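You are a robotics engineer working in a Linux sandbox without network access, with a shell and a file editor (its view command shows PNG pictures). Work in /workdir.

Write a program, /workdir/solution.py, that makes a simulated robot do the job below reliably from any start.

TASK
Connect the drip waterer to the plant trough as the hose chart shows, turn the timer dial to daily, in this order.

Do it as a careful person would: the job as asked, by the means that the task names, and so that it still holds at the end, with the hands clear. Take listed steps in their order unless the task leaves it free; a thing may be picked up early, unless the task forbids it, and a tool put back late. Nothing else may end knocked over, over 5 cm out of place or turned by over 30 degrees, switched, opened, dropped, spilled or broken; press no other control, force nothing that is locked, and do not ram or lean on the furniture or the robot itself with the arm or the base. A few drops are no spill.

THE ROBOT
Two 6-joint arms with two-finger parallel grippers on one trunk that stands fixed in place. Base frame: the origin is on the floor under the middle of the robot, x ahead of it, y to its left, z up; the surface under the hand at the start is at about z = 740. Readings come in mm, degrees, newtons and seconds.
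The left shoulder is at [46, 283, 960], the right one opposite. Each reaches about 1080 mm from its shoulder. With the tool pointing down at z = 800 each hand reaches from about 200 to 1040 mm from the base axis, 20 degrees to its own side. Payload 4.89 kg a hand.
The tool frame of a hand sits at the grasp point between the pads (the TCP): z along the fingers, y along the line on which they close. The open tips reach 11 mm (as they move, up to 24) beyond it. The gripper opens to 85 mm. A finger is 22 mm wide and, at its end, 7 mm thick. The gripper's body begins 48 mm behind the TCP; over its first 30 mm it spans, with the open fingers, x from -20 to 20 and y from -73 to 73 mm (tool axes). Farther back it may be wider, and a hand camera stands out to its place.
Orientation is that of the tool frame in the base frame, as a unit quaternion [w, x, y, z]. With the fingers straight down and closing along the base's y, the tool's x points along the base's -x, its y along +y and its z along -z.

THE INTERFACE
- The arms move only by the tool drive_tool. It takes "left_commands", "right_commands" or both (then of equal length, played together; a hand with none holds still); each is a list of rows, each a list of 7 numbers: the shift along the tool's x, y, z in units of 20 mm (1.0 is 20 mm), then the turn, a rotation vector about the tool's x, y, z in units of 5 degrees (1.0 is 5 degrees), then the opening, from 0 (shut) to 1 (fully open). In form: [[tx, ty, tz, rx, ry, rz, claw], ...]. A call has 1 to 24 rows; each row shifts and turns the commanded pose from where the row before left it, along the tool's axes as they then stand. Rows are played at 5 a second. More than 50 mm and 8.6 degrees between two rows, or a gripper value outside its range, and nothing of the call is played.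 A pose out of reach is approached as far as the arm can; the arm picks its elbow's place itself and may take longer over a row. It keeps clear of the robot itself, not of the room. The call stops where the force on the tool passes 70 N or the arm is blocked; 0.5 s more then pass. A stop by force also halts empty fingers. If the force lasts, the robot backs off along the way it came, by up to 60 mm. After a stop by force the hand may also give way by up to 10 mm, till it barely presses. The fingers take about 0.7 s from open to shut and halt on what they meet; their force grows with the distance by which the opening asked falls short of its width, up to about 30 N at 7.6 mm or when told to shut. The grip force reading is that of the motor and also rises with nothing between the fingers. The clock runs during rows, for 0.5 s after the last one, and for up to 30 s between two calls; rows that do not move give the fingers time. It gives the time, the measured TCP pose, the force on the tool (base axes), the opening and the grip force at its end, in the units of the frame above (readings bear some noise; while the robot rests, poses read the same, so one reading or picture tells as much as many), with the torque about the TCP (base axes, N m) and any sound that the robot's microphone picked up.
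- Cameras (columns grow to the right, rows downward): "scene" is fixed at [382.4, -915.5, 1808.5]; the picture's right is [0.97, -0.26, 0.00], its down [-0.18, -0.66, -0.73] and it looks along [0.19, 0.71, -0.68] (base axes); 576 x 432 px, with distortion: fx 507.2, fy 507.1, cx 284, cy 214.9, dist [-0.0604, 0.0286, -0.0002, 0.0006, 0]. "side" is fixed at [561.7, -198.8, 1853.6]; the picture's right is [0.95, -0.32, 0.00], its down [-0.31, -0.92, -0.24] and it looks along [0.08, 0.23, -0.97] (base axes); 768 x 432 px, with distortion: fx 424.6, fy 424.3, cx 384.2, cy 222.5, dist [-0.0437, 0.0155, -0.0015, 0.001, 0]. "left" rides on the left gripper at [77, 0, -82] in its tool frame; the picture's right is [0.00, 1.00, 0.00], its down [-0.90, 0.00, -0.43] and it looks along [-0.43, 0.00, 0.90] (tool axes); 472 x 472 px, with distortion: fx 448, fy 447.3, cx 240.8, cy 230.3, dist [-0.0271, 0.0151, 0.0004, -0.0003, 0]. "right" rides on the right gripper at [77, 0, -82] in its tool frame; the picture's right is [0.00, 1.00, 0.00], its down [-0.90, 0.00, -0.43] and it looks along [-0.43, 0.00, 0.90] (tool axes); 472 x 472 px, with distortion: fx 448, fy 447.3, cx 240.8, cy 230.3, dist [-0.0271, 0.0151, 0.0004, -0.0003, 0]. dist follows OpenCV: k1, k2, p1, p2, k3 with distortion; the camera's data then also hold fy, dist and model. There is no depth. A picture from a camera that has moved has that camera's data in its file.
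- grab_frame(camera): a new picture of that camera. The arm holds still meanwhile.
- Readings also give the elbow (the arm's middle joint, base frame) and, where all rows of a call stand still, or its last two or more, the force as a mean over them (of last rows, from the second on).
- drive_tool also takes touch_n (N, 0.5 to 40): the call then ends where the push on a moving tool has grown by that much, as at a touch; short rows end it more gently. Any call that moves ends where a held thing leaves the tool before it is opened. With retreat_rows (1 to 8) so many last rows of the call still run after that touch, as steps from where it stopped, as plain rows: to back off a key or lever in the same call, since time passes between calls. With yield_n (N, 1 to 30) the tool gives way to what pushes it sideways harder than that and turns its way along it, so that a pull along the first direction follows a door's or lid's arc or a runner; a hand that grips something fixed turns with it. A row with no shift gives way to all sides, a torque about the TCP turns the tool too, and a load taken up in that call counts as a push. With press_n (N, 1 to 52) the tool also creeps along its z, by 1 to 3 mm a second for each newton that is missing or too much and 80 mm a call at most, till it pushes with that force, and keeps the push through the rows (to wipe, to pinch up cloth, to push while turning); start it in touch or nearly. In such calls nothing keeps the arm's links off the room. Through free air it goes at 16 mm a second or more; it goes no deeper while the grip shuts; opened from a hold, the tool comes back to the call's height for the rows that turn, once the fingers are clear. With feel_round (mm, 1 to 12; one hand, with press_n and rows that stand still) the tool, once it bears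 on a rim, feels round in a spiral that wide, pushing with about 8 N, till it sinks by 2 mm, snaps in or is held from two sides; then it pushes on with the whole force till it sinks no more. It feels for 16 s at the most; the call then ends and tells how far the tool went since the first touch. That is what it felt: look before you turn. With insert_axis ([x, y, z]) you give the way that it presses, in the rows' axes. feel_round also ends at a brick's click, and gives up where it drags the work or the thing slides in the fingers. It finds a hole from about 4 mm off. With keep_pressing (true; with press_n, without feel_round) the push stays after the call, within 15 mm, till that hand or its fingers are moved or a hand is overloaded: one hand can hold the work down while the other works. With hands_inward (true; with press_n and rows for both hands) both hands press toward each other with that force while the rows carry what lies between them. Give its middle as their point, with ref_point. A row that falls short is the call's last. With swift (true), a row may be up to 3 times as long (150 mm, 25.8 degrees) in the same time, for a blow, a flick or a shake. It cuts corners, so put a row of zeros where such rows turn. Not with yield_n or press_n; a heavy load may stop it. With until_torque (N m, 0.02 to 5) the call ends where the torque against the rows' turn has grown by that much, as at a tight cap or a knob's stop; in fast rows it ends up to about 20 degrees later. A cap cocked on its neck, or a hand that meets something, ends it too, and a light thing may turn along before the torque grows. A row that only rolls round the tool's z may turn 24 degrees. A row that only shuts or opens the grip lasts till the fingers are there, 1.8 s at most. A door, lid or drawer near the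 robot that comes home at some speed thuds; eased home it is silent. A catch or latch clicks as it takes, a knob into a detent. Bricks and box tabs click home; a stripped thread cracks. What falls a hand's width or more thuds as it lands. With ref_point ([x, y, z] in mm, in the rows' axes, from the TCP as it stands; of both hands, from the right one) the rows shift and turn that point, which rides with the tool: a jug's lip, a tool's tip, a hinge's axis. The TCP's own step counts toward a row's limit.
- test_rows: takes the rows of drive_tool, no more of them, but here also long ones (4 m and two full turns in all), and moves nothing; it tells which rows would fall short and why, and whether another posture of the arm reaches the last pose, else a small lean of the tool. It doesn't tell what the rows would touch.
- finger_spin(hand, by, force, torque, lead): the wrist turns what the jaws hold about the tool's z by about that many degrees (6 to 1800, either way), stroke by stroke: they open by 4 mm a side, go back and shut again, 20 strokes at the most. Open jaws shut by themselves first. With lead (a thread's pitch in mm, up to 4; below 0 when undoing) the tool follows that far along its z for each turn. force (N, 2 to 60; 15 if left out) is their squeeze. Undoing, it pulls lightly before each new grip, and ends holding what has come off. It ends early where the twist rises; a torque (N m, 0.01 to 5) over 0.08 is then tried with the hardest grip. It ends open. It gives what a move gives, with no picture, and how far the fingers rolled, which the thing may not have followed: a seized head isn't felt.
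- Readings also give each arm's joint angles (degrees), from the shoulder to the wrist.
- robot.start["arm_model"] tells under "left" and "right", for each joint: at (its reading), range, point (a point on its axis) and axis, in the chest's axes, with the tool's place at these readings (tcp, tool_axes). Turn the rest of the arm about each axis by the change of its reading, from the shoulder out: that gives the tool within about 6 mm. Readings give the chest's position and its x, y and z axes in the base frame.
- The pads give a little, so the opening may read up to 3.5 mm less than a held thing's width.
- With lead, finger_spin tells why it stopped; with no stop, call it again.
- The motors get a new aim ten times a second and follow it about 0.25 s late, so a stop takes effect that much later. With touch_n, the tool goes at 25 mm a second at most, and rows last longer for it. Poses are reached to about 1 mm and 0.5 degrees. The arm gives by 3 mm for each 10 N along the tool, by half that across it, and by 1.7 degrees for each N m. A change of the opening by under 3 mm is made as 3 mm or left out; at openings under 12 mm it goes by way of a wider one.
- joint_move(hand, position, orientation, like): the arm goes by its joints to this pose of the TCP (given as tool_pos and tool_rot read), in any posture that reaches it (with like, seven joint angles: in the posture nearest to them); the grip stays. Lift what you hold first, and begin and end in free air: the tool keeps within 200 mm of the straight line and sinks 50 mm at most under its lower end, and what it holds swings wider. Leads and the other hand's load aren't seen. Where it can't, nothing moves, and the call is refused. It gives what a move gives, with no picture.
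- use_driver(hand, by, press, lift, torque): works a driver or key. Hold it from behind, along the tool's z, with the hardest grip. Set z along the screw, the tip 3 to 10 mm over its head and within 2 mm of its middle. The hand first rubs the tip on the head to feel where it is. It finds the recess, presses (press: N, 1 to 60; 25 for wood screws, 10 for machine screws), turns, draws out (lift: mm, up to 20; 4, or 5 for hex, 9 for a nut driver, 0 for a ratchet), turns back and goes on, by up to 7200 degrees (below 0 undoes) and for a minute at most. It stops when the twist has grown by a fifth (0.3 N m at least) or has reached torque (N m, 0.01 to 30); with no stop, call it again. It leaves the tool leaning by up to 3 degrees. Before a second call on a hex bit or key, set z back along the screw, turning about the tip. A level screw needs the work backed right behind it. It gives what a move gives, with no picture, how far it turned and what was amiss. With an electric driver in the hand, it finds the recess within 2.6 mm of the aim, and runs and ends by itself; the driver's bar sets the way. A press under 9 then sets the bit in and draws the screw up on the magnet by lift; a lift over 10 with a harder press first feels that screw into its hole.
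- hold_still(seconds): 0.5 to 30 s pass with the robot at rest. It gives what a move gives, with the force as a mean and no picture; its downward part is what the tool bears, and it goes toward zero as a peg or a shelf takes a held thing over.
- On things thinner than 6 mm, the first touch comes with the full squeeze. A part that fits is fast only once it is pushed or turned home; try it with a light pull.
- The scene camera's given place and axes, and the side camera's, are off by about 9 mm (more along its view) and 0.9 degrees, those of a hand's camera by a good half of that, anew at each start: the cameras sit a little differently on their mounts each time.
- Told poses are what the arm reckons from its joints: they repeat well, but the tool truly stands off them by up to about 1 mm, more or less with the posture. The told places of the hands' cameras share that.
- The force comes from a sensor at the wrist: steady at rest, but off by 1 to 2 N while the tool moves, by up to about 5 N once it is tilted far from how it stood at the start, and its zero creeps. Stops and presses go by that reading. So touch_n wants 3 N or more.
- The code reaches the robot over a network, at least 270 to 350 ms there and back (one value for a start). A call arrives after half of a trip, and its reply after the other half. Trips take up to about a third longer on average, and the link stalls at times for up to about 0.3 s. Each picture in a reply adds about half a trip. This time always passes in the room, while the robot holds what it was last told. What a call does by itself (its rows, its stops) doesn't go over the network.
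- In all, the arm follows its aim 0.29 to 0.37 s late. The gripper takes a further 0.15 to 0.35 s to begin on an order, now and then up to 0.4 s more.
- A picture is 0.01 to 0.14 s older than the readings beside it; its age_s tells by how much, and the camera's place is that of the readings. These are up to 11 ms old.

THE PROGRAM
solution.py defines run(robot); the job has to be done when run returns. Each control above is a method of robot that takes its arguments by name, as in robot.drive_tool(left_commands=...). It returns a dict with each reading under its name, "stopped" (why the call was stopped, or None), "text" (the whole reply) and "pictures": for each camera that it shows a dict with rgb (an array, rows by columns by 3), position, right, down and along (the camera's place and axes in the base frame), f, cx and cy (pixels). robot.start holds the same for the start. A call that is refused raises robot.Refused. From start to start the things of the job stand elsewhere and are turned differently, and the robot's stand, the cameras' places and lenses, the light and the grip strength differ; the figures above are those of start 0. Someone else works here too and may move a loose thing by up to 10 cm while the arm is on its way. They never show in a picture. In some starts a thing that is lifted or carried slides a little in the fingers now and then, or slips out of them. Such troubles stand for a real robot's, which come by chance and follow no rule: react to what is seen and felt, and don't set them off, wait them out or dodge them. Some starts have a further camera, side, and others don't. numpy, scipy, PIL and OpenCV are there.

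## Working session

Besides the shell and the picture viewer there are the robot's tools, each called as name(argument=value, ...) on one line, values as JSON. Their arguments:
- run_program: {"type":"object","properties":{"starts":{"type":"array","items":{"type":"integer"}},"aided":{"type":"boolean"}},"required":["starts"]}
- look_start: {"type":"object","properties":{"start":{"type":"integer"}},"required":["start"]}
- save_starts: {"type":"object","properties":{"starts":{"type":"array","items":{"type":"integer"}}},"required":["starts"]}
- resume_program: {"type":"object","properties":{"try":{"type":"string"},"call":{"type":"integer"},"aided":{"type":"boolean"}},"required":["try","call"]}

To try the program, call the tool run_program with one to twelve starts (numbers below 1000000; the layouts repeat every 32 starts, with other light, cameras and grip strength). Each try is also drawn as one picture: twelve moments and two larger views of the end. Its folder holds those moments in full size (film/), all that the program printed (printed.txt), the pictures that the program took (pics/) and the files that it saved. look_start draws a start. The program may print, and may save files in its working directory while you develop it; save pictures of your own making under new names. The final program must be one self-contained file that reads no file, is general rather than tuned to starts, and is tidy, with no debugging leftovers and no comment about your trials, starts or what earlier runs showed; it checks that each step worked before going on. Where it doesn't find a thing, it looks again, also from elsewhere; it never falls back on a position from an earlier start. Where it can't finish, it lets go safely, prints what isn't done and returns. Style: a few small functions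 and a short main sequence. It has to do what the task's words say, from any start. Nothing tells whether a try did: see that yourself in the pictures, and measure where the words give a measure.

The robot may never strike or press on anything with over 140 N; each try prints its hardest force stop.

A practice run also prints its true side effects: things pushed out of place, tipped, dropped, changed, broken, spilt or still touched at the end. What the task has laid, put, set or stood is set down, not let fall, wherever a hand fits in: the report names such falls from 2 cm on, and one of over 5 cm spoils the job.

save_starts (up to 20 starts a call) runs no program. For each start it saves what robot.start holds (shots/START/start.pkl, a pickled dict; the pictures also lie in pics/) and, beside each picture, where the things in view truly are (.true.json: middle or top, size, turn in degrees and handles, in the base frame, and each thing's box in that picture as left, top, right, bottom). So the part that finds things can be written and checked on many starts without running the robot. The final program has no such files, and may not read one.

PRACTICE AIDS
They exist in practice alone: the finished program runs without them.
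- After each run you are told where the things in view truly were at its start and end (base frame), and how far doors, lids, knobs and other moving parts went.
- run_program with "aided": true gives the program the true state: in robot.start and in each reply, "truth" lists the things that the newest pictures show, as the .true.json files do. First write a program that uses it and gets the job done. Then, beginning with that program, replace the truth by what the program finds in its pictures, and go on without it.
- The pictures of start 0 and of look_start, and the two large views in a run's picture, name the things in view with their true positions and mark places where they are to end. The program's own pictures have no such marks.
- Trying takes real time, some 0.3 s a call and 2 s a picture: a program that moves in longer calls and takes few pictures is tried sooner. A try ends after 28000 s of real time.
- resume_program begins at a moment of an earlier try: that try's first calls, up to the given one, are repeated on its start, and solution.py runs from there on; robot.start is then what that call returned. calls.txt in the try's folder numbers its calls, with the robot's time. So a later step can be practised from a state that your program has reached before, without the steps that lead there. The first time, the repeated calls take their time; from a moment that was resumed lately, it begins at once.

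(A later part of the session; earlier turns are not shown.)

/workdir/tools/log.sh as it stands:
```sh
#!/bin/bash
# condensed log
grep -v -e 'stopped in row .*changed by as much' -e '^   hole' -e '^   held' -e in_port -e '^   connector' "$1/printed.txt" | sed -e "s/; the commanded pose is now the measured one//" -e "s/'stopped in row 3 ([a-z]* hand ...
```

run_program(starts=[8,12,26,29])

```text
start 8: the program ran to its end; ended at 481 s after 211 calls; force stops 0; side effects: none; picture: runs/015_start8/film.png
truly, at the start (base frame, mm): yellow hose middle [476.0, -296.0, 744.0]; yellow connector middle [516.0, -12.0, 747.0], turned -13.0 degrees; yellow connector middle [440.0, -582.0, 747.0], turned -10.0 degrees; red hose middle [345.0, -351.0, 744.0]; red connector middle [336.0, -63.0, 747.0], turned -3.0 degrees; red connector middle [354.0, -639.0, 747.0], turned -5.0 degrees; blue hose middle [495.0, -448.0, 746.0]; blue connector middle [442.0, -164.0, 748.0], turned 104.0 degrees; blue connector middle [527.0, -734.0, 747.0], turned -126.0 degrees; timer dial middle [611.0, -192.0, 879.0], turned to 0.0 degrees (shut 0.0, open 180.0)
truly, at the end (base frame, mm): yellow hose middle [424.0, -408.0, 763.0]; yellow connector middle [547.0, -184.0, 778.0], turned -110.0 degrees; yellow connector middle [516.0, -600.0, 778.0], turned 130.0 degrees; red hose middle [400.0, -329.0, 759.0]; red connector middle [577.0, -238.0, 778.0], turned -70.0 degrees; red connector middle [501.0, -410.0, 778.0], turned -79.0 degrees; blue hose middle [421.0, -412.0, 756.0]; blue connector middle [607.0, -292.0, 778.0], turned 119.0 degrees; blue connector middle [509.0, -505.0, 778.0], turned 95.0 degrees; timer dial middle [612.0, -191.0,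 879.0], turned to 90.3 degrees (shut 0.0, open 180.0); drip waterer middle [635.0, -205.0, 805.0], turned -61.0 degrees; hose chart middle [846.0, -400.0, 873.0], turned -90.0 degrees; plant trough middle [575.0, -500.0, 815.0], turned -86.0 degrees
truly, parts that move: timer dial turns from 0 (shut) to 180 (open) degrees: 0 at the start, 0 to 90.3 on the way, 90.3 at the end; kit box lid flap turns from 90 (shut) to 0 (open) degrees: 0 at the start, 0 to 0 on the way, 0 at the end; kit box left lid wing turns from 90 (shut) to 0 (open) degrees: 0 at the start, 0 to 0 on the way, 0 at the end; kit box lid turns from 90 (shut) to 0 (open) degrees: 0 at the start, 0 to 0 on the way, 0 at the end; kit box right lid wing turns from 90 (shut) to 0 (open) degrees: 0 at the start, 0 to 0 on the way, 0 at the end
 4, 5, 6, 7 (row 4: the arm would meet the robot's body; short by 69.0 mm and 0.0 degrees; another posture of the arm reaches th
   plan yellow right [ 275. -628.  745.  -81.   25.    0.] room 100.0 gap 139.5
   test right [ 498. -605.  928.    4.   25.    0.] right hand would fall short: row 4, 5, 6, 7, 8, 9, 10 (row 4: the arm would meet the robot's body; short by 138.0 mm and 0.0 degrees; another posture of the arm
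   SHIFT yellow right Way(grasp=array([ 275.65, -631.55,  740.  ,  -80.97,    0.  ,    0.  ]), along=0, skew=0, opening=np.float64(25.0), high=False, bundled=False) [ 322. -643.  740.  -81.    0.    0.] end [ 276. -632.  -81.]
   close hose [1.  0.9 0.  0.  0.  0. ] 0.0 100.0 155.0
   pinch: touched -0.1
   held width 14.8
SURVEY trough {'red', 'blue'} 394.9
   locate trough [ 519.5 -505.3    4.3    0.2] moved [ 0.3 -0.3  0. ] 1.0 463
   in_port yellow True 0.0
   in_port red True 0.95
   in_port blue True 0.9
   connector [ 321.7 -644.3  -78.9] 1.0 0.96
   plan yellow right [ 321. -641.  743.  -79.   15.    0.] room 100.0 gap 116.6
   connector [ 321.9 -643.4  -79.5] 1.0 0.96
   close look [ 0.3  0.9  0.  -0.6  0.   0. ] room 100.0
   pinch: touched -0.2
   held width 14.8
   held yellow expected [1.7 0.  3.7 0. ] seat [ 1.  -1.   3.8  0.7] 1.1 0.31 0.95
   hole IVY 0.99 0.22 [0. 0.]
   held yellow expected [1.1 0.  3.8 0. ] seat [ 0.4 -1.   3.7  0.2] 1.17 0.36 0.93
   hole IVY 0.98 0.27 [0.4 0. ]
   PUSH yellow trough 0 19 tilt [14.3  0.4] went 14.9 snap [14.9 -0.1 -0.3] [-15.4  -1.2   2.8]
SURVEY trough {'yellow', 'red', 'blue'} 443.3
   locate trough [ 519.5 -505.2    4.3    0.5] moved [ 0.2 -0.2 -0. ] 1.0 445
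   in_port yellow True 0.94
   in_port red True 0.91
   in_port blue True 0.88
SURVEY waterer {'yellow', 'red', 'blue'} 446.6
   locate waterer [ 585.9 -232.2   28.9   -1.8] moved [ 0.3  0.1 -0. ] 1.0 519
   in_port yellow True 0.93
   in_port red True 0.92
   in_port blue True 0.93
   locate waterer [ 585.7 -232.1   28.9   -1.4] moved [-0.2  0.1 -0. ] 1.0 947
   dial [10.35 -0.55  0.  ] (2.9001307487487793, 15.457296371459961) 0.18589280710051526
   held width 12.0
       470.8 right [ 612.2 -190.8  878.6   28.8    0.3   -0.2] [ 8.5  2.5 -0.1] ['heard: click']
   turned [ 8.5  2.5 -0.1] [-0.1   0.01  0.02]
   locate waterer [ 585.9 -232.2   28.9   -1.3] moved [ 0.2 -0.1 -0. ] 1.0 945
   dial [11.52 -0.67  0.  ] (15.375741958618164, 2.8886964321136475) 89.32320061297162
Done: the three hoses are connected and the timer is at daily.

start 12: the program ran to its end; ended at 548 s after 228 calls; force stops 0; side effects: none; picture: runs/015_start12/film.png
truly, at the start (base frame, mm): yellow hose middle [395.0, -320.0, 744.0]; yellow connector middle [405.0, -37.0, 747.0], turned -18.0 degrees; yellow connector middle [477.0, -588.0, 748.0], turned 122.0 degrees; red hose middle [328.0, -417.0, 744.0]; red connector middle [337.0, -129.0, 747.0], turned -5.0 degrees; red connector middle [324.0, -706.0, 747.0], turned -5.0 degrees; blue hose middle [446.0, -391.0, 744.0]; blue connector middle [429.0, -103.0, 747.0], turned -4.0 degrees; blue connector middle [463.0, -679.0, 747.0], turned -8.0 degrees; timer dial middle [539.0, -186.0, 879.0], turned to 0.0 degrees (shut 0.0, open 180.0); drip waterer middle [554.0, -209.0, 805.0], turned -85.0 degrees
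truly, at the end (base frame, mm): yellow hose middle [404.0, -389.0, 757.0]; yellow connector middle [483.0, -153.0, 778.0], turned 149.0 degrees; yellow connector middle [501.0, -608.0, 778.0], turned 82.0 degrees; red hose middle [348.0, -321.0, 758.0]; red connector middle [488.0, -215.0, 778.0], turned 121.0 degrees; red connector middle [493.0, -419.0, 778.0], turned 98.0 degrees; blue hose middle [356.0, -406.0, 757.0]; blue connector middle [493.0, -276.0, 778.0], turned -158.0 degrees; blue connector middle [497.0, -514.0, 778.0], turned 86.0 degrees; timer dial middle [539.0, -186.0, 879.0], turned to 89.8 degrees (shut 0.0, open 180.0); drip waterer middle [554.0, -209.0, 805.0], turned -85.0 degrees; plant trough middle [563.0, -511.0, 815.0], turned -88.0 degrees; hose chart middle [797.0, -470.0, 873.0], turned -91.0 degrees
truly, parts that move: timer dial turns from 0 (shut) to 180 (open) degrees: 0 at the start, 0 to 89.8 on the way, 89.8 at the end; kit box lid flap turns from 90 (shut) to 0 (open) degrees: 0 at the start, 0 to 0 on the way, 0 at the end; kit box lid turns from 90 (shut) to 0 (open) degrees: 0 at the start, 0 to 0 on the way, 0 at the end; kit box right lid wing turns from 90 (shut) to 0 (open) degrees: 0 at the start, 0 to 0 on the way, 0 at the end; kit box left lid wing turns from 90 (shut) to 0 (open) degrees: 0 at the start, 0 to 0 on the way, 0 at the end
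9    2.     1.5] moved [-0.8  0.8 -0.1] 1.0 465
   in_port yellow True 0.0
   in_port red True 0.0
   in_port blue True 0.85
   connector [ 342.3 -637.4  -77.1] 0.94 0.99
   connector [ 339.8 -681.2  -78.6] 1.0 0.91
   plan red right [ 339. -678.  743.  -79.   15.    0.] room 10.5 gap 104.2
   connector [ 340.2 -682.   -77.9] 0.93 0.92
   close look [ 0.4 -0.9  0.   0.6  0.   0. ] room 5.2
   pinch: touched -0.2
   held width 14.7
   held red expected [1.9 0.  3.5 0. ] seat [2.7 1.8 3.5 8.3] 0.59 0.27 0.86
   hole FERN 0.99 0.22 [-1.2  0.4]
   held red expected [3.1 0.  3.  0. ] seat [ 4.7  2.   3.2 -7.6] 0.66 0.25 0.9
   hole FERN 0.98 0.28 [ 0.4 -0.4]
   PUSH red trough 0 19 tilt [14.5  0.5] went 15.0 snap [15.   0.2 -0.2] [-15.4  -1.    2.6]
SURVEY trough {'red', 'blue'} 451.5
   locate trough [ 506.9 -510.1    1.9    1.6] moved [-0.5  0.6 -0.1] 1.0 446
   in_port yellow True 0.0
   in_port red True 0.88
   in_port blue True 0.85
   connector [ 343.2 -637.9  -81.1] 1.0 0.98
   plan yellow right [ 343. -634.  743.  -81.   15.    0.] room 100.0 gap 90.7
   connector [ 343.2 -638.   -81.3] 0.98 0.95
   close look [ 0.  -0.1  0.  -0.3  0.   0. ] room 100.0
   pinch: touched -0.1
   held width 14.7
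   held yellow expected [2.2 0.  3.8 0. ] seat [ 2.4  2.3  4.4 -0.8] 0.87 0.3 0.91
   hole IVY 0.98 0.18 [-1.2  0.4]
   held yellow expected [2.4 0.  4.4 0. ] seat [ 2.4  1.9  4.3 -0.3] 0.92 0.31 0.93
   hole IVY 0.98 0.21 [0. 0.]
   PUSH yellow trough 0 19 tilt [16.1  0.2] went 14.7 snap [14.7  0.2 -0.5] [-1.3  0.2 -2.1]
SURVEY trough {'red', 'blue', 'yellow'} 497.1
   locate trough [ 507.4 -510.4    2.1    1.7] moved [-0.6  0.7  0.2] 1.0 429
   in_port yellow True 0.88
   in_port red True 0.89
   in_port blue True 0.83
SURVEY waterer {'red', 'blue', 'yellow'} 500.1
   locate waterer [ 499.4 -212.4    4.9   -1.8] moved [0.1 0.3 0. ] 1.0 589
   in_port yellow True 0.9
   in_port red True 0.89
   in_port blue True 0.91
   locate waterer [ 498.8 -211.1    5.    -1.8] moved [-0.7  1.3  0.1] 1.0 999
   dial [11.01 -0.36  0.  ] (2.7192256450653076, 14.48051929473877) 0.22497859502632878
   held width 12.0
       537.0 right [ 541.2 -185.5  877.4    5.2    0.3   -0.1] [ 9.  -6.  -0.1] ['heard: click']
   turned [ 9.  -6.  -0.1] [0.13 0.06 0.03]
   locate waterer [ 499.2 -210.8    4.9   -2.2] moved [ 0.5  0.3 -0.1] 1.0 990
   dial [11.57 -0.1   0.  ] (15.116800308227539, 2.7116527557373047) 89.38344261701889
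Done: the three hoses are connected and the timer is at daily.

start 26: the program ran to its end; ended at 660 s after 271 calls; force stops 0; side effects: none; picture: runs/015_start26/film.png
truly, at the start (base frame, mm): yellow hose middle [406.0, -538.0, 744.0]; yellow connector middle [432.0, -251.0, 747.0], turned -11.0 degrees; yellow connector middle [381.0, -825.0, 747.0], turned -12.0 degrees; red hose middle [327.0, -415.0, 744.0]; red connector middle [348.0, -128.0, 747.0], turned -9.0 degrees; red connector middle [307.0, -703.0, 747.0], turned -11.0 degrees; blue hose middle [471.0, -386.0, 744.0]; blue connector middle [474.0, -97.0, 747.0], turned -7.0 degrees; blue connector middle [468.0, -674.0, 747.0], turned -10.0 degrees; timer dial middle [536.0, -266.0, 879.0], turned to 0.0 degrees (shut 0.0, open 180.0); plant trough middle [589.0, -567.0, 815.0], turned -98.0 degrees; drip waterer middle [550.0, -290.0, 805.0], turned -89.0 degrees
truly, at the end (base frame, mm): yellow hose middle [390.0, -443.0, 759.0]; yellow connector middle [482.0, -230.0, 778.0], turned 119.0 degrees; yellow connector middle [510.0, -652.0, 778.0], turned 94.0 degrees; red hose middle [376.0, -426.0, 762.0]; red connector middle [483.0, -292.0, 778.0], turned -124.0 degrees; red connector middle [536.0, -464.0, 778.0], turned 81.0 degrees; blue hose middle [365.0, -461.0, 757.0]; blue connector middle [485.0, -353.0, 778.0], turned -144.0 degrees; blue connector middle [523.0, -558.0, 778.0], turned 52.0 degrees; timer dial middle [537.0, -266.0, 879.0], turned to 89.9 degrees (shut 0.0, open 180.0); drip waterer middle [550.0, -290.0, 805.0], turned -89.0 degrees; hose chart middle [790.0, -444.0, 873.0], turned -89.0 degrees; plant trough middle [589.0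, -567.0, 815.0], turned -98.0 degrees
truly, parts that move: timer dial turns from 0 (shut) to 180 (open) degrees: 0 at the start, 0 to 89.9 on the way, 89.9 at the end; kit box lid flap turns from 90 (shut) to 0 (open) degrees: 0 at the start, 0 to 0 on the way, 0 at the end; kit box left lid wing turns from 90 (shut) to 0 (open) degrees: 0 at the start, 0 to 0 on the way, 0 at the end; kit box lid turns from 90 (shut) to 0 (open) degrees: 0 at the start, 0 to 0 on the way, 0 at the end; kit box right lid wing turns from 90 (shut) to 0 (open) degrees: 0 at the start, 0 to 0 on the way, 0 at the end
14.7 snap [14.7  0.5  0. ] [-15.9   3.    2.2]
SURVEY trough {'blue', 'red'} 517.3
   locate trough [ 535.5 -557.4   -8.     0.2] moved [-0.4  0.7 -0. ] 1.0 402
   in_port yellow True 0.0
   in_port red False 0.87
   in_port blue True 0.86
   connector [ 306.2 -676.1  -82.5] 0.75 0.73
   connector [ 303.4 -660.1 -176.5] 0.38 0.39
   connector [ 350.2 -262.8   37.4] 1.0 0.0
   connector [ 305.4 -659.  -119. ] 0.55 0.53
   SHIFT yellow right Way(grasp=array([ 309.28, -680.2 ,  740.  ,   95.71,    0.  ,    0.  ]), along=0, skew=0, opening=np.float64(25.0), high=False, bundled=False) [ 341. -675.  740.  111.    0.    0.] end [ 309. -680.  -84.]
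   close hose [-5.1  3.3  0.   0.   0.   0. ] -3.0 100.0 139.5
   pinch: touched -0.1
   held width 14.7
SURVEY trough {'blue', 'red'} 564.3
   locate trough [ 535.4 -557.4   -8.     0.1] moved [-0.1  0.   0. ] 1.0 398
   in_port yellow True 0.0
   in_port red False 0.89
   in_port blue True 0.87
   connector [ 343.  -673.2  -69.4] 0.92 0.89
   plan yellow right [ 342. -670.  743.  -69.   15.    0.] room 88.2 gap 107.0
   connector [ 343.  -673.9  -69.1] 0.98 0.95
   close look [-0.1 -0.7  0.   0.3  0.   0. ] room 100.0
   pinch: touched 0.1
   held width 14.7
   held yellow expected [2.3 0.  3.5 0. ] seat [ 5.9  1.8  3.5 -0.2] 0.97 0.32 0.96
   hole IVY 0.99 0.25 [-0.8  0.8]
   held yellow expected [5.8 0.  3.5 0. ] seat [5.6 1.8 3.5 0.2] 1.07 0.35 0.95
   hole IVY 0.98 0.29 [0. 0.]
   PUSH yellow trough 0 19 tilt [15.   0.2] went 14.7 snap [14.7  0.1  0.2] [-2.6 -0.5  1.5]
SURVEY trough {'blue', 'yellow', 'red'} 610.5
   locate trough [ 535.8 -557.3   -8.     0.1] moved [-1.2  0.9  0. ] 1.0 379
   in_port yellow True 0.93
   in_port red False 0.87
   in_port blue True 0.85
SURVEY waterer {'blue', 'yellow', 'red'} 613.4
   locate waterer [ 495.4 -290.9    1.2   -1.7] moved [ 0.3 -0.3  0. ] 1.0 442
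   in_port yellow True 0.91
   in_port red True 0.9
   in_port blue True 0.88
   locate waterer [ 496.6 -289.3    1.2   -1.7] moved [1.2 1.6 0.1] 1.0 932
   dial [10.77 -0.35  0.  ] (2.890752077102661, 14.851264953613281) 0.023103217096434037
   held width 12.0
       650.1 right [ 539.  -266.4  878.2    1.4    0.     0.1] [-1.4 -3.9  1. ] ['heard: click']
   turned [-1.4 -3.9  1. ] [-0.29  0.09  0.04]
   locate waterer [ 496.6 -289.3    1.1   -1.7] moved [ 0.   0.  -0.1] 1.0 930
   dial [11.56 -0.47  0.  ] (15.40636157989502, 2.903022289276123) 89.00421579045428
Done: the three hoses are connected and the timer is at daily.

start 29: the program ran to its end; ended at 1889 s after 817 calls; force stops 0; side effects: none; picture: runs/015_start29/film.png
truly, at the start (base frame, mm): yellow hose middle [284.0, -380.0, 745.0]; yellow connector middle [358.0, -102.0, 747.0], turned -17.0 degrees; yellow connector middle [248.0, -665.0, 747.0], turned -126.0 degrees; red hose middle [309.0, -344.0, 744.0]; red connector middle [276.0, -59.0, 747.0], turned -2.0 degrees; red connector middle [324.0, -631.0, 747.0], turned -10.0 degrees; blue hose middle [437.0, -394.0, 744.0]; blue connector middle [447.0, -105.0, 747.0], turned -8.0 degrees; blue connector middle [427.0, -682.0, 747.0], turned -11.0 degrees; timer dial middle [558.0, -133.0, 879.0], turned to 0.0 degrees (shut 0.0, open 180.0); drip waterer middle [581.0, -147.0, 805.0], turned -59.0 degrees; plant trough middle [530.0, -448.0, 815.0], turned -94.0 degrees
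truly, at the end (base frame, mm): yellow hose middle [367.0, -334.0, 752.0]; yellow connector middle [520.0, -109.0, 778.0], turned -130.0 degrees; yellow connector middle [153.0, -472.0, 707.0], turned 22.0 degrees; red hose middle [389.0, -382.0, 753.0]; red connector middle [558.0, -157.0, 778.0], turned -85.0 degrees; red connector middle [278.0, -647.0, 747.0], turned -28.0 degrees; blue hose middle [407.0, -402.0, 754.0]; blue connector middle [597.0, -205.0, 778.0], turned 131.0 degrees; blue connector middle [345.0, -664.0, 748.0], turned 91.0 degrees; timer dial middle [585.0, -105.0, 879.0], turned to 0.0 degrees (shut 0.0, open 180.0); plant trough middle [537.0, -449.0, 815.0], turned -90.0 degrees; kit box lid flap middle [422.0, -940.0, 741.0], turned to 0.0 degrees (shut 90.0, open 0.0); kit box left lid wing middle [326.0, -1039.0, 741.0], turned to 0.0 degrees (shut 90.0, open 0.0); kit box lid middle [422.0, -1042.0, 741.0], turned to 0.0 degrees (shut 90.0, open 0.0)
truly, parts that move: timer dial turns from 0 (shut) to 180 (open) degrees: 0 at the start, 0 to 0 on the way, 0 at the end; kit box lid flap turns from 90 (shut) to 0 (open) degrees: 0 at the start, 0 to 0 on the way, 0 at the end; kit box lid turns from 90 (shut) to 0 (open) degrees: 0 at the start, 0 to 0 on the way, 0 at the end; kit box right lid wing turns from 90 (shut) to 0 (open) degrees: 0 at the start, 0 to 0 on the way, 0 at the end; kit box left lid wing turns from 90 (shut) to 0 (open) degrees: 0 at the start, 0 to 0 on the way, 0 at the end
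    0.] right hand would fall short: row 6, 7, 8 (row 6: the arm would meet the robot's body; short by 28.0 mm and 10.0 degrees; another posture of the arm reaches the 
   plan blue right [ 315. -650.  745.  -85.   25.    0.] room 56.3 gap 99.0
   test right [ 453. -448.  928.   -0.   25.    0.] right hand would fall short: row 4, 5, 6, 7, 8, 9, 10 (row 4: the arm would meet the robot's body; short by 20.0 mm and 0.0 degrees; another posture of the arm 
   SHIFT blue right Way(grasp=array([ 315.17, -653.5 ,  740.  ,  -84.98,    0.  ,    0.  ]), along=0, skew=0, opening=np.float64(25.0), high=False, bundled=False) [ 346. -662.  740.  -85.    0.    0.] end [ 315. -653.  -85.]
   close hose [-1.2  0.7  0.   0.   0.   0. ] -0.0 61.0 103.2
   pinch: touched 0.3
   held width 14.8
SURVEY trough set() 1781.3
   locate trough [ 482.2 -447.7   -0.     1.3] moved [ 0.1 -0.1  0. ] 1.0 505
   in_port yellow True 0.0
   in_port red True 0.0
   in_port blue True 0.0
   connector [ 366.8 -588.5  -71.1] 1.0 0.94
   connector [ 346.6 -662.4  -84.2] 1.0 0.97
   plan blue right [ 346. -659.  743.  -84.   15.    0.] room 38.7 gap 69.5
   connector [ 345.6 -662.9  -83.7] 1.0 0.93
   close look [-1.  -0.5  0.   0.5  0.   0. ] room 39.6
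   pinch: touched 0.4
   held width 14.8
       1817.5 right [ 372.4 -536.3  791.   -34.7   15.1    0. ] [ 0.6 -0.7  0.4] ["right hand out of reach, approached as far as the arm can: row 4 (row 4: the arm would meet the robot's body; short by 10.0 mm and 4.0 degrees)"]
Trying again: the right hand fell short.
SURVEY trough set() 1834.1
   locate trough [ 482.1 -447.9   -0.     1.3] moved [-0.1 -0.2  0. ] 1.0 508
   in_port yellow True 0.0
   in_port red True 0.0
   in_port blue True 0.0
   connector [ 309.6 -650.8 -101.3] 1.0 0.9
   connector [ 344.7 -663.8  -83.7] 1.0 0.94
   connector [ 176.4 -467.  -111.3] 0.54 0.47
   connector [ 241.7 -429.5   14.1] 0.88 0.0
   plan blue right [ 344. -660.  743.  -84.   15.    0.] room 2.8 gap 71.8
   connector [ 343.5 -664.   -83.6] 0.97 0.94
   close look [-1.2 -0.2  0.   0.1  0.   0. ] room 3.6
   pinch: touched 0.3
   held width 15.2
       1870.0 right [ 372.1 -532.8  790.8  -33.8   14.8   -0.2] [ 0.4 -0.7  0. ] ["right hand out of reach, approached as far as the arm can: row 4 (row 4: the arm would meet the robot's body; short by 6.0 mm and 2.0 degrees)"]
Trying again: the right hand fell short.
Not done: the hoses are not connected and the timer is not set, as the work on the trough did not come off.
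```

```bash
cd /workdir && tools/log.sh runs/015_start29 230 | grep -v -e '^   locate' -e 'pinch:' | sed -n 1,120p
```

```text
CALIB left [   1.23   -3.64   -5.51   -0.24    0.23   -0.03  534.04 -174.79   30.93] was [ 529.7 -174.5   30.8] 9 rms 0.055
CALIB right [   2.54    2.97    5.2    -0.09    0.01    0.25  475.44 -444.24   -3.53] was [ 472.1 -445.4   -3.9] 10 rms 0.12
SURVEY waterer set() 53.4
   plan blue right [ 447. -109.  743.   89.   15.    0.] room 56.9 gap -10.3
   SHIFT blue left Way(grasp=array([ 446.59, -105.2 ,  744.65,   63.75,   25.  ,    0.  ]), along=0, skew=-25, opening=np.float64(36.80943726384734), high=False, bundled=False) [415. -98. 745.  59.  25.   0.] end [ 447. -105.   89
   close hose [ 1.4 -1.5  0.   0.   0.   0. ] 1.0 54.2 15.4
SURVEY waterer set() 112.9
   plan blue right [411. -92. 743.  72.  15.   0.] room 18.9 gap 26.3
   close look [-1.   0.1  0.   0.   0.   0. ] room 21.5
   PUSH blue waterer 0 19 tilt [ 13.8 -42.2] went 11.6 None [11.6  0.2 -1.1] [ 0.6 -1.   0.2]
   PUSH blue waterer 0 21 tilt [ 14.5 -42.1] went 14.1 None [14.1 -0.6 -0.2] [-1.4 -1.1  3.5]
   PUSH blue waterer 2 22 tilt [ 16.3 -42.3] went 17.7 None [17.7 -0.3 -0.6] [ -9.1 -11.7  -0.5]
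   PUSH blue waterer -2 22 tilt [ 12.5 -41.8] went 7.7 None [ 7.7  0.2 -0.2] [ 0.7 -2.2  0.6]
   PUSH blue waterer 0 24 tilt [ 16.1 -42.1] went 14.4 None [14.4  1.2 -0.5] [1.7 2.  0.2]
Trying again: the blue connector did not click into the waterer.
SURVEY waterer set() 227.2
   plan blue right [409. -91. 743.  74.  15.   0.] room 17.3 gap 41.3
   close look [-1.3  0.4  0.   1.   0.   0. ] room 19.4
   PUSH blue waterer 0 19 tilt [ 14.4 -29.8] went 11.3 None [11.3 -0.6 -0.2] [-0.2 -5.6 -1.3]
   PUSH blue waterer 0 21 tilt [ 15. -30.] went 13.4 None [13.4  0.1 -1.6] [ 0.1 -2.9 -4.3]
   PUSH blue waterer 2 22 tilt [ 17.3 -30.3] went 17.8 None [17.8  0.  -0.3] [ -8.4 -11.    2.1]
   PUSH blue waterer -2 22 tilt [ 14.6 -30.1] went 18.4 None [18.4 -0.3  0.6] [ -3.8 -13.7   4.5]
   PUSH blue waterer 0 24 tilt [ 19.9 -30.1] went 18.2 None [18.2 -0.3 -0.7] [ -7.6 -11.4   0.2]
Trying again: the blue connector did not click into the waterer.
SURVEY waterer set() 350.1
   plan yellow right [ 357. -105.  743.   73.   15.    0.] room 18.3 gap 107.1
   close look [-1.4  0.4  0.  -0.   0.   0. ] room 18.8
   PUSH yellow waterer 0 19 tilt [14.1  0.2] went 15.2 snap [15.2  0.2  0.1] [ 1.5  2.3 -1.8]
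SURVEY waterer {'yellow'} 410.8
   SHIFT blue left Way(grasp=array([408.28, -85.87, 740.  , -78.16,   0.  ,   0.  ]), along=0, skew=25, opening=np.float64(36.80943726384734), high=False, bundled=False) [ 378.  -77.  740. -118.    0.    0.] end [408. -86.  77.]
   close hose [ 1.5 -1.   0.   0.   0.   0. ] 0.0 97.8 29.2
SURVEY waterer {'yellow'} 461.6
   plan blue right [375. -69. 743.  78.  15.   0.] room 100.0 gap 56.0
   close look [-1.5 -0.6  0.  -0.1  0.   0. ] room 100.0
   PUSH blue waterer 0 19 tilt [ 12.  -19.9] went 17.3 snap [17.3 -0.6 -0.3] [-7.9 -7.2  0.7]
SURVEY waterer {'yellow', 'blue'} 535.5
   plan red left [276. -63. 743.  95.  15.   0.] room 100.0 gap 140.7
   close look [-0.3 -1.3  0.  -0.8  0.   0. ] room 100.0
   PUSH red waterer 0 19 tilt [15.1  0.8] went 14.9 snap [14.9 -0.1  0.5] [-12.5  -8.5   0.7]
SURVEY waterer {'red', 'yellow', 'blue'} 608.4
SURVEY trough set() 618.7
   plan blue right [ 423. -673.  743.  -64.   15.    0.] room 56.1 gap 12.0
   test right [ 447. -442.  928.   -4.   15.    0.] right hand would fall short: row 8, 9 (row 8: the arm would meet the robot's body; short by 17.0 mm and 5.0 degrees; another posture of the arm reaches the last
   plan yellow right [ 272. -609.  743. -126.   15.    0.] room 34.1 gap 105.1
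   test right [ 441. -538.  928.   -4.   15.    0.] right hand would fall short: row 7, 8, 9 (row 7: the arm would meet the robot's body; short by 40.0 mm and 41.0 degrees; another posture of the arm reaches the 
   plan yellow right [ 272. -609.  745. -126.   25.    0.] room 34.1 gap 94.7
   test right [ 441. -538.  928.   -4.   25.    0.] right hand would fall short: row 6, 7, 8, 9, 10, 11 (row 6: the arm would meet the robot's body; short by 20.0 mm and 19.0 degrees; another posture of the arm r
   plan red right [ 334. -661.  743.  -92.   15.    0.] room 45.4 gap 65.8
   test right [ 453. -346.  928.   -4.   15.    0.] right hand would fall short: row 6, 7, 8 (row 6: the arm would meet the robot's body; short by 16.0 mm and 4.0 degrees; another posture of the arm reaches the l
   plan red right [ 334. -661.  745.  -92.   25.    0.] room 45.4 gap 59.8
   test right [ 453. -346.  928.   -4.   25.    0.] right hand would fall short: row 6, 7, 8, 9, 10 (row 6: the arm would meet the robot's body; short by 107.0 mm and 29.0 degrees; another posture of the arm reac
   SHIFT blue right Way(grasp=array([ 424.66, -675.97,  740.  ,  -64.22,    0.  ,    0.  ]), along=0, skew=0, opening=np.float64(25.0), high=False, bundled=False) [ 394. -667.  740.  -34.    0.    0.] end [ 425. -676.  -64.]
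   close hose [0.7 1.1 0.  0.  0.  0. ] 0.0 61.6 36.3
SURVEY trough set() 661.9
   plan yellow right [ 276. -609.  743. -125.   15.    0.] room 32.0 gap 103.5
   test right [ 441. -538.  928.   -4.   15.    0.] right hand would fall short: row 8, 9, 10 (row 8: the arm would meet the robot's body; short by 36.0 mm and 37.0 degrees; another posture of the arm reaches the
   plan yellow right [ 276. -609.  745. -125.   25.    0.] room 32.0 gap 93.3
   test right [ 441. -538.  928.   -4.   25.    0.] right hand would fall short: row 7, 8, 9, 10, 11, 12 (row 7: the arm would meet the robot's body; short by 18.0 mm and 18.0 degrees; another posture of the arm 
   plan red right [ 332. -653.  743.  -93.   15.    0.] room 29.3 gap 64.9
   test right [ 453. -346.  928.   -4.   15.    0.] right hand would fall short: row 8, 9, 10 (row 8: the arm would meet the robot's body; short by 23.0 mm and 6.0 degrees; another posture of the arm reaches the 
   plan red right [ 332. -653.  745.  -93.   25.    0.] room 29.3 gap 60.5
   test right [ 453. -346.  928.   -4.   25.    0.] right hand would fall short: row 8, 9, 10, 11, 12 (row 8: the arm would meet the robot's body; short by 109.0 mm and 31.0 degrees; another posture of the arm re
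   plan blue right [ 397. -674.  743.  -68.   15.    0.] room 32.5 gap 23.5
   test right [ 447. -442.  928.   -4.   15.    0.] right hand would fall short: row 9, 10 (row 9: the arm would meet the robot's body; short by 18.0 mm and 5.0 degrees; another posture of the arm reaches the las
   plan blue right [ 397. -674.  745.  -68.   25.    0.] room 32.5 gap 21.6
   test right [ 447. -442.  928.   -4.   25.    0.] right hand would fall short: row 8, 9, 10, 11, 12 (row 8: the arm would meet the robot's body; short by 33.0 mm and 9.0 degrees; another posture of the arm reac
   SHIFT yellow right Way(grasp=array([ 273.82, -612.15,  740.  ,   54.8 ,    0.  ,    0.  ]), along=0, skew=0, opening=np.float64(25.0), high=False, bundled=False) [ 304. -622.  740.   85.    0.    0.] end [ 274. -612. -125.]
   close hose [-1.2  0.8  0.   0.   0.   0. ] 1.0 33.7 135.0
SURVEY trough set() 702.2
   plan red right [ 331. -653.  743.  -92.   15.    0.] room 1.8 gap 65.1
   test right [ 453. -345.  928.   -4.   15.    0.] right hand would fall short: row 6, 7, 8 (row 6: the arm would meet the robot's body; short by 29.0 mm and 8.0 degrees; another posture of the arm reaches the l
   plan red right [ 331. -653.  745.  -92.   25.    0.] room 1.8 gap 61.0
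   test right [ 453. -345.  928.   -4.   25.    0.] right hand would fall short: row 6, 7, 8, 9, 10 (row 6: the arm would meet the robot's body; short by 112.0 mm and 32.0 degrees; another posture of the arm reac
   plan yellow right [ 302. -625.  743. -106.   15.    0.] room 3.1 gap 84.7
   test right [ 441. -538.  928.   -4.   15.    0.] right hand would fall short: row 7, 8 (row 7: the arm would meet the robot's body; short by 56.0 mm and 51.0 degrees; another posture of the arm reaches the las
   plan yellow right [ 302. -625.  745. -106.   25.    0.] room 3.1 gap 79.6
   test right [ 441. -538.  928.   -4.   25.    0.] right hand would fall short: row 6, 7, 8, 9, 10 (row 6: the arm would meet the robot's body; short by 42.0 mm and 39.0 degrees; another posture of the arm reach
   plan blue right [ 394. -674.  743.  -73.   15.    0.] room 30.5 gap 25.7
   test right [ 447. -442.  928.   -4.   15.    0.] right hand would fall short: row 8, 9 (row 8: the arm would meet the robot's body; short by 25.0 mm and 7.0 degrees; another posture of the arm reaches the last
   plan blue right [ 394. -674.  745.  -73.   25.    0.] room 30.5 gap 20.0
   test right [ 447. -442.  928.   -4.   25.    0.] right hand would fall short: row 7, 8, 9, 10 (row 7: the arm would meet the robot's body; short by 34.0 mm and 10.0 degrees; another posture of the arm reaches 
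   SHIFT red right Way(grasp=array([ 331.21, -656.24,  740.  ,  -92.28,    0.  ,    0.  ]), along=0, skew=0, opening=np.float64(25.0), high=False, bundled=False) [ 343. -618.  740.  -92.    0.    0.] end [ 331. -656.  -92.]
   close hose [-1.   0.4  0.   0.   0.   0. ] 0.0 3.6 81.2
SURVEY trough set() 746.9
   plan red right [ 344. -618.  743.  -92.   15.    0.] room 12.6 gap 49.8
   test right [ 453. -346.  928.   -4.   15.    0.] right hand would fall short: row 8, 9 (row 8: the arm would meet the robot's body; short by 140.0 mm and 45.0 degrees; another posture of the arm reaches the la
   plan red right [ 344. -618.  745.  -92.   25.    0.] room 12.6 gap 49.6
   test right [ 453. -346.  928.   -4.   25.    0.] right hand would fall short: row 7, 8, 9, 10, 11 (row 7: the arm would meet the robot's body; short by 93.0 mm and 30.0 degrees; another posture of the arm reac
   plan yellow right [ 289. -617.  743. -118.   15.    0.] room 24.3 gap 97.5
   test right [ 440. -538.  928.   -4.   15.    0.] right hand would fall short: row 7, 8, 9 (row 7: the arm would meet the robot's body; short by 9.0 mm and 9.0 degrees; another posture of the arm reaches the la
   plan yellow right [ 289. -617.  745. -118.   25.    0.] room 24.3 gap 88.1
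   test right [ 440. -538.  928.   -4.   25.    0.] right hand would fall short: row 7, 8, 9, 10, 11 (row 7: the arm would meet the robot's body; short by 37.0 mm and 38.0 degrees; another posture of the arm reac
   plan blue right [ 392. -679.  743.  -77.   15.    0.] room 39.2 gap 32.7
   test right [ 447. -442.  928.   -4.   15.    0.] right hand would fall short: row 9, 10 (row 9: the arm would meet the robot's body; short by 26.0 mm and 8.0 degrees; another posture of the arm reaches the las
   plan blue right [ 392. -679.  745.  -77.   25.    0.] room 39.2 gap 21.1
   test right [ 447. -442.  928.   -4.   25.    0.] right hand would fall short: row 8, 9, 10, 11, 12 (row 8: the arm would meet the robot's body; short by 28.0 mm and 8.0 degrees; another posture of the arm reac
   SHIFT red right Way(grasp=array([ 343.49, -621.82,  740.  ,  -92.13,    0.  ,    0.  ]), along=0, skew=0, opening=np.float64(25.0), high=False, bundled=False) [ 334. -598.  740. -107.    0.    0.] end [ 343. -622.  -92.]
   close hose [-0.9  0.8  0.   0.   0.   0. ] 1.0 11.8 53.3
SURVEY trough set() 786.4
   plan red right [ 338. -603.  743.  -93.   15.    0.] room 13.4 gap 56.2
   test right [ 453. -345.  928.   -4.   15.    0.] right hand would fall short: row 7, 8, 9 (row 7: the arm would meet the robot's body; short by 18.0 mm and 6.0 degrees; another posture of the arm reaches the l
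   plan red right [ 338. -603.  745.  -93.   25.    0.] room 13.4 gap 56.4
   test right [ 453. -345.  928.   -4.   25.    0.] right hand would fall short: row 7, 8, 9, 10, 11 (row 7: the arm would meet the robot's body; short by 98.0 mm and 34.0 degrees; another posture of the arm reac
   plan yellow right [ 282. -612.  743. -121.   15.    0.] room 24.3 gap 103.9
   test right [ 441. -538.  928.   -4.   15.    0.] right hand would fall short: row 7, 8, 9 (row 7: the arm would meet the robot's body; short by 14.0 mm and 13.0 degrees; another posture of the arm reaches the 
   plan yellow right [ 282. -612.  745. -121.   25.    0.] room 24.3 gap 93.7
   test right [ 441. -538.  928.   -4.   25.    0.] right hand would fall short: row 7, 8, 9, 10, 11 (row 7: the arm would meet the robot's body; short by 37.0 mm and 39.0 degrees; another posture of the arm reac
   plan blue right [ 392. -679.  743.  -78.   15.    0.] room 55.6 gap 33.0
   test right [ 447. -442.  928.   -4.   15.    0.] right hand would fall short: row 9, 10 (row 9: the arm would meet the robot's body; short by 21.0 mm and 6.0 degrees; another posture of the arm reaches the las
   plan blue right [ 392. -679.  745.  -78.   25.    0.] room 55.6 gap 21.3
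   test right [ 447. -442.  928.   -4.   25.    0.] right hand would fall short: row 8, 9, 10, 11, 12 (row 8: the arm would meet the robot's body; short by 30.0 mm and 9.0 degrees; another posture of the arm reac
   SHIFT red right Way(grasp=array([ 337.43, -606.41,  740.  ,  -92.68,    0.  ,    0.  ]), along=0, skew=0, opening=np.float64(25.0), high=False, bundled=False) [ 359. -592.  740.  -78.    0.    0.] end [ 337. -606.  -93.]
   close hose [-1.1  0.7  0.   0.   0.   0. ] 1.0 14.1 57.4
SURVEY trough set() 826.7
   plan red right [ 358. -592.  743.  -74.   15.    0.] room -6.0 gap 44.0
   plan yellow right [ 270. -604.  743. -127.   15.    0.] room 58.6 gap 105.3
   test right [ 440. -538.  928.   -4.   15.    0.] right hand would fall short: row 8, 9, 10 (row 8: the arm would meet the robot's body; short by 42.0 mm and 44.0 degrees; another posture of the arm reaches the
   plan yellow right [ 270. -604.  745. -127.   25.    0.] room 58.6 gap 94.7
   test right [ 440. -538.  928.   -4.   25.    0.] right hand would fall short: row 7, 8, 9, 10, 11, 12 (row 7: the arm would meet the robot's body; short by 19.0 mm and 19.0 degrees; another posture of the arm 
   plan blue right [ 391. -679.  743.  -79.   15.    0.] room 58.5 gap 34.5
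```

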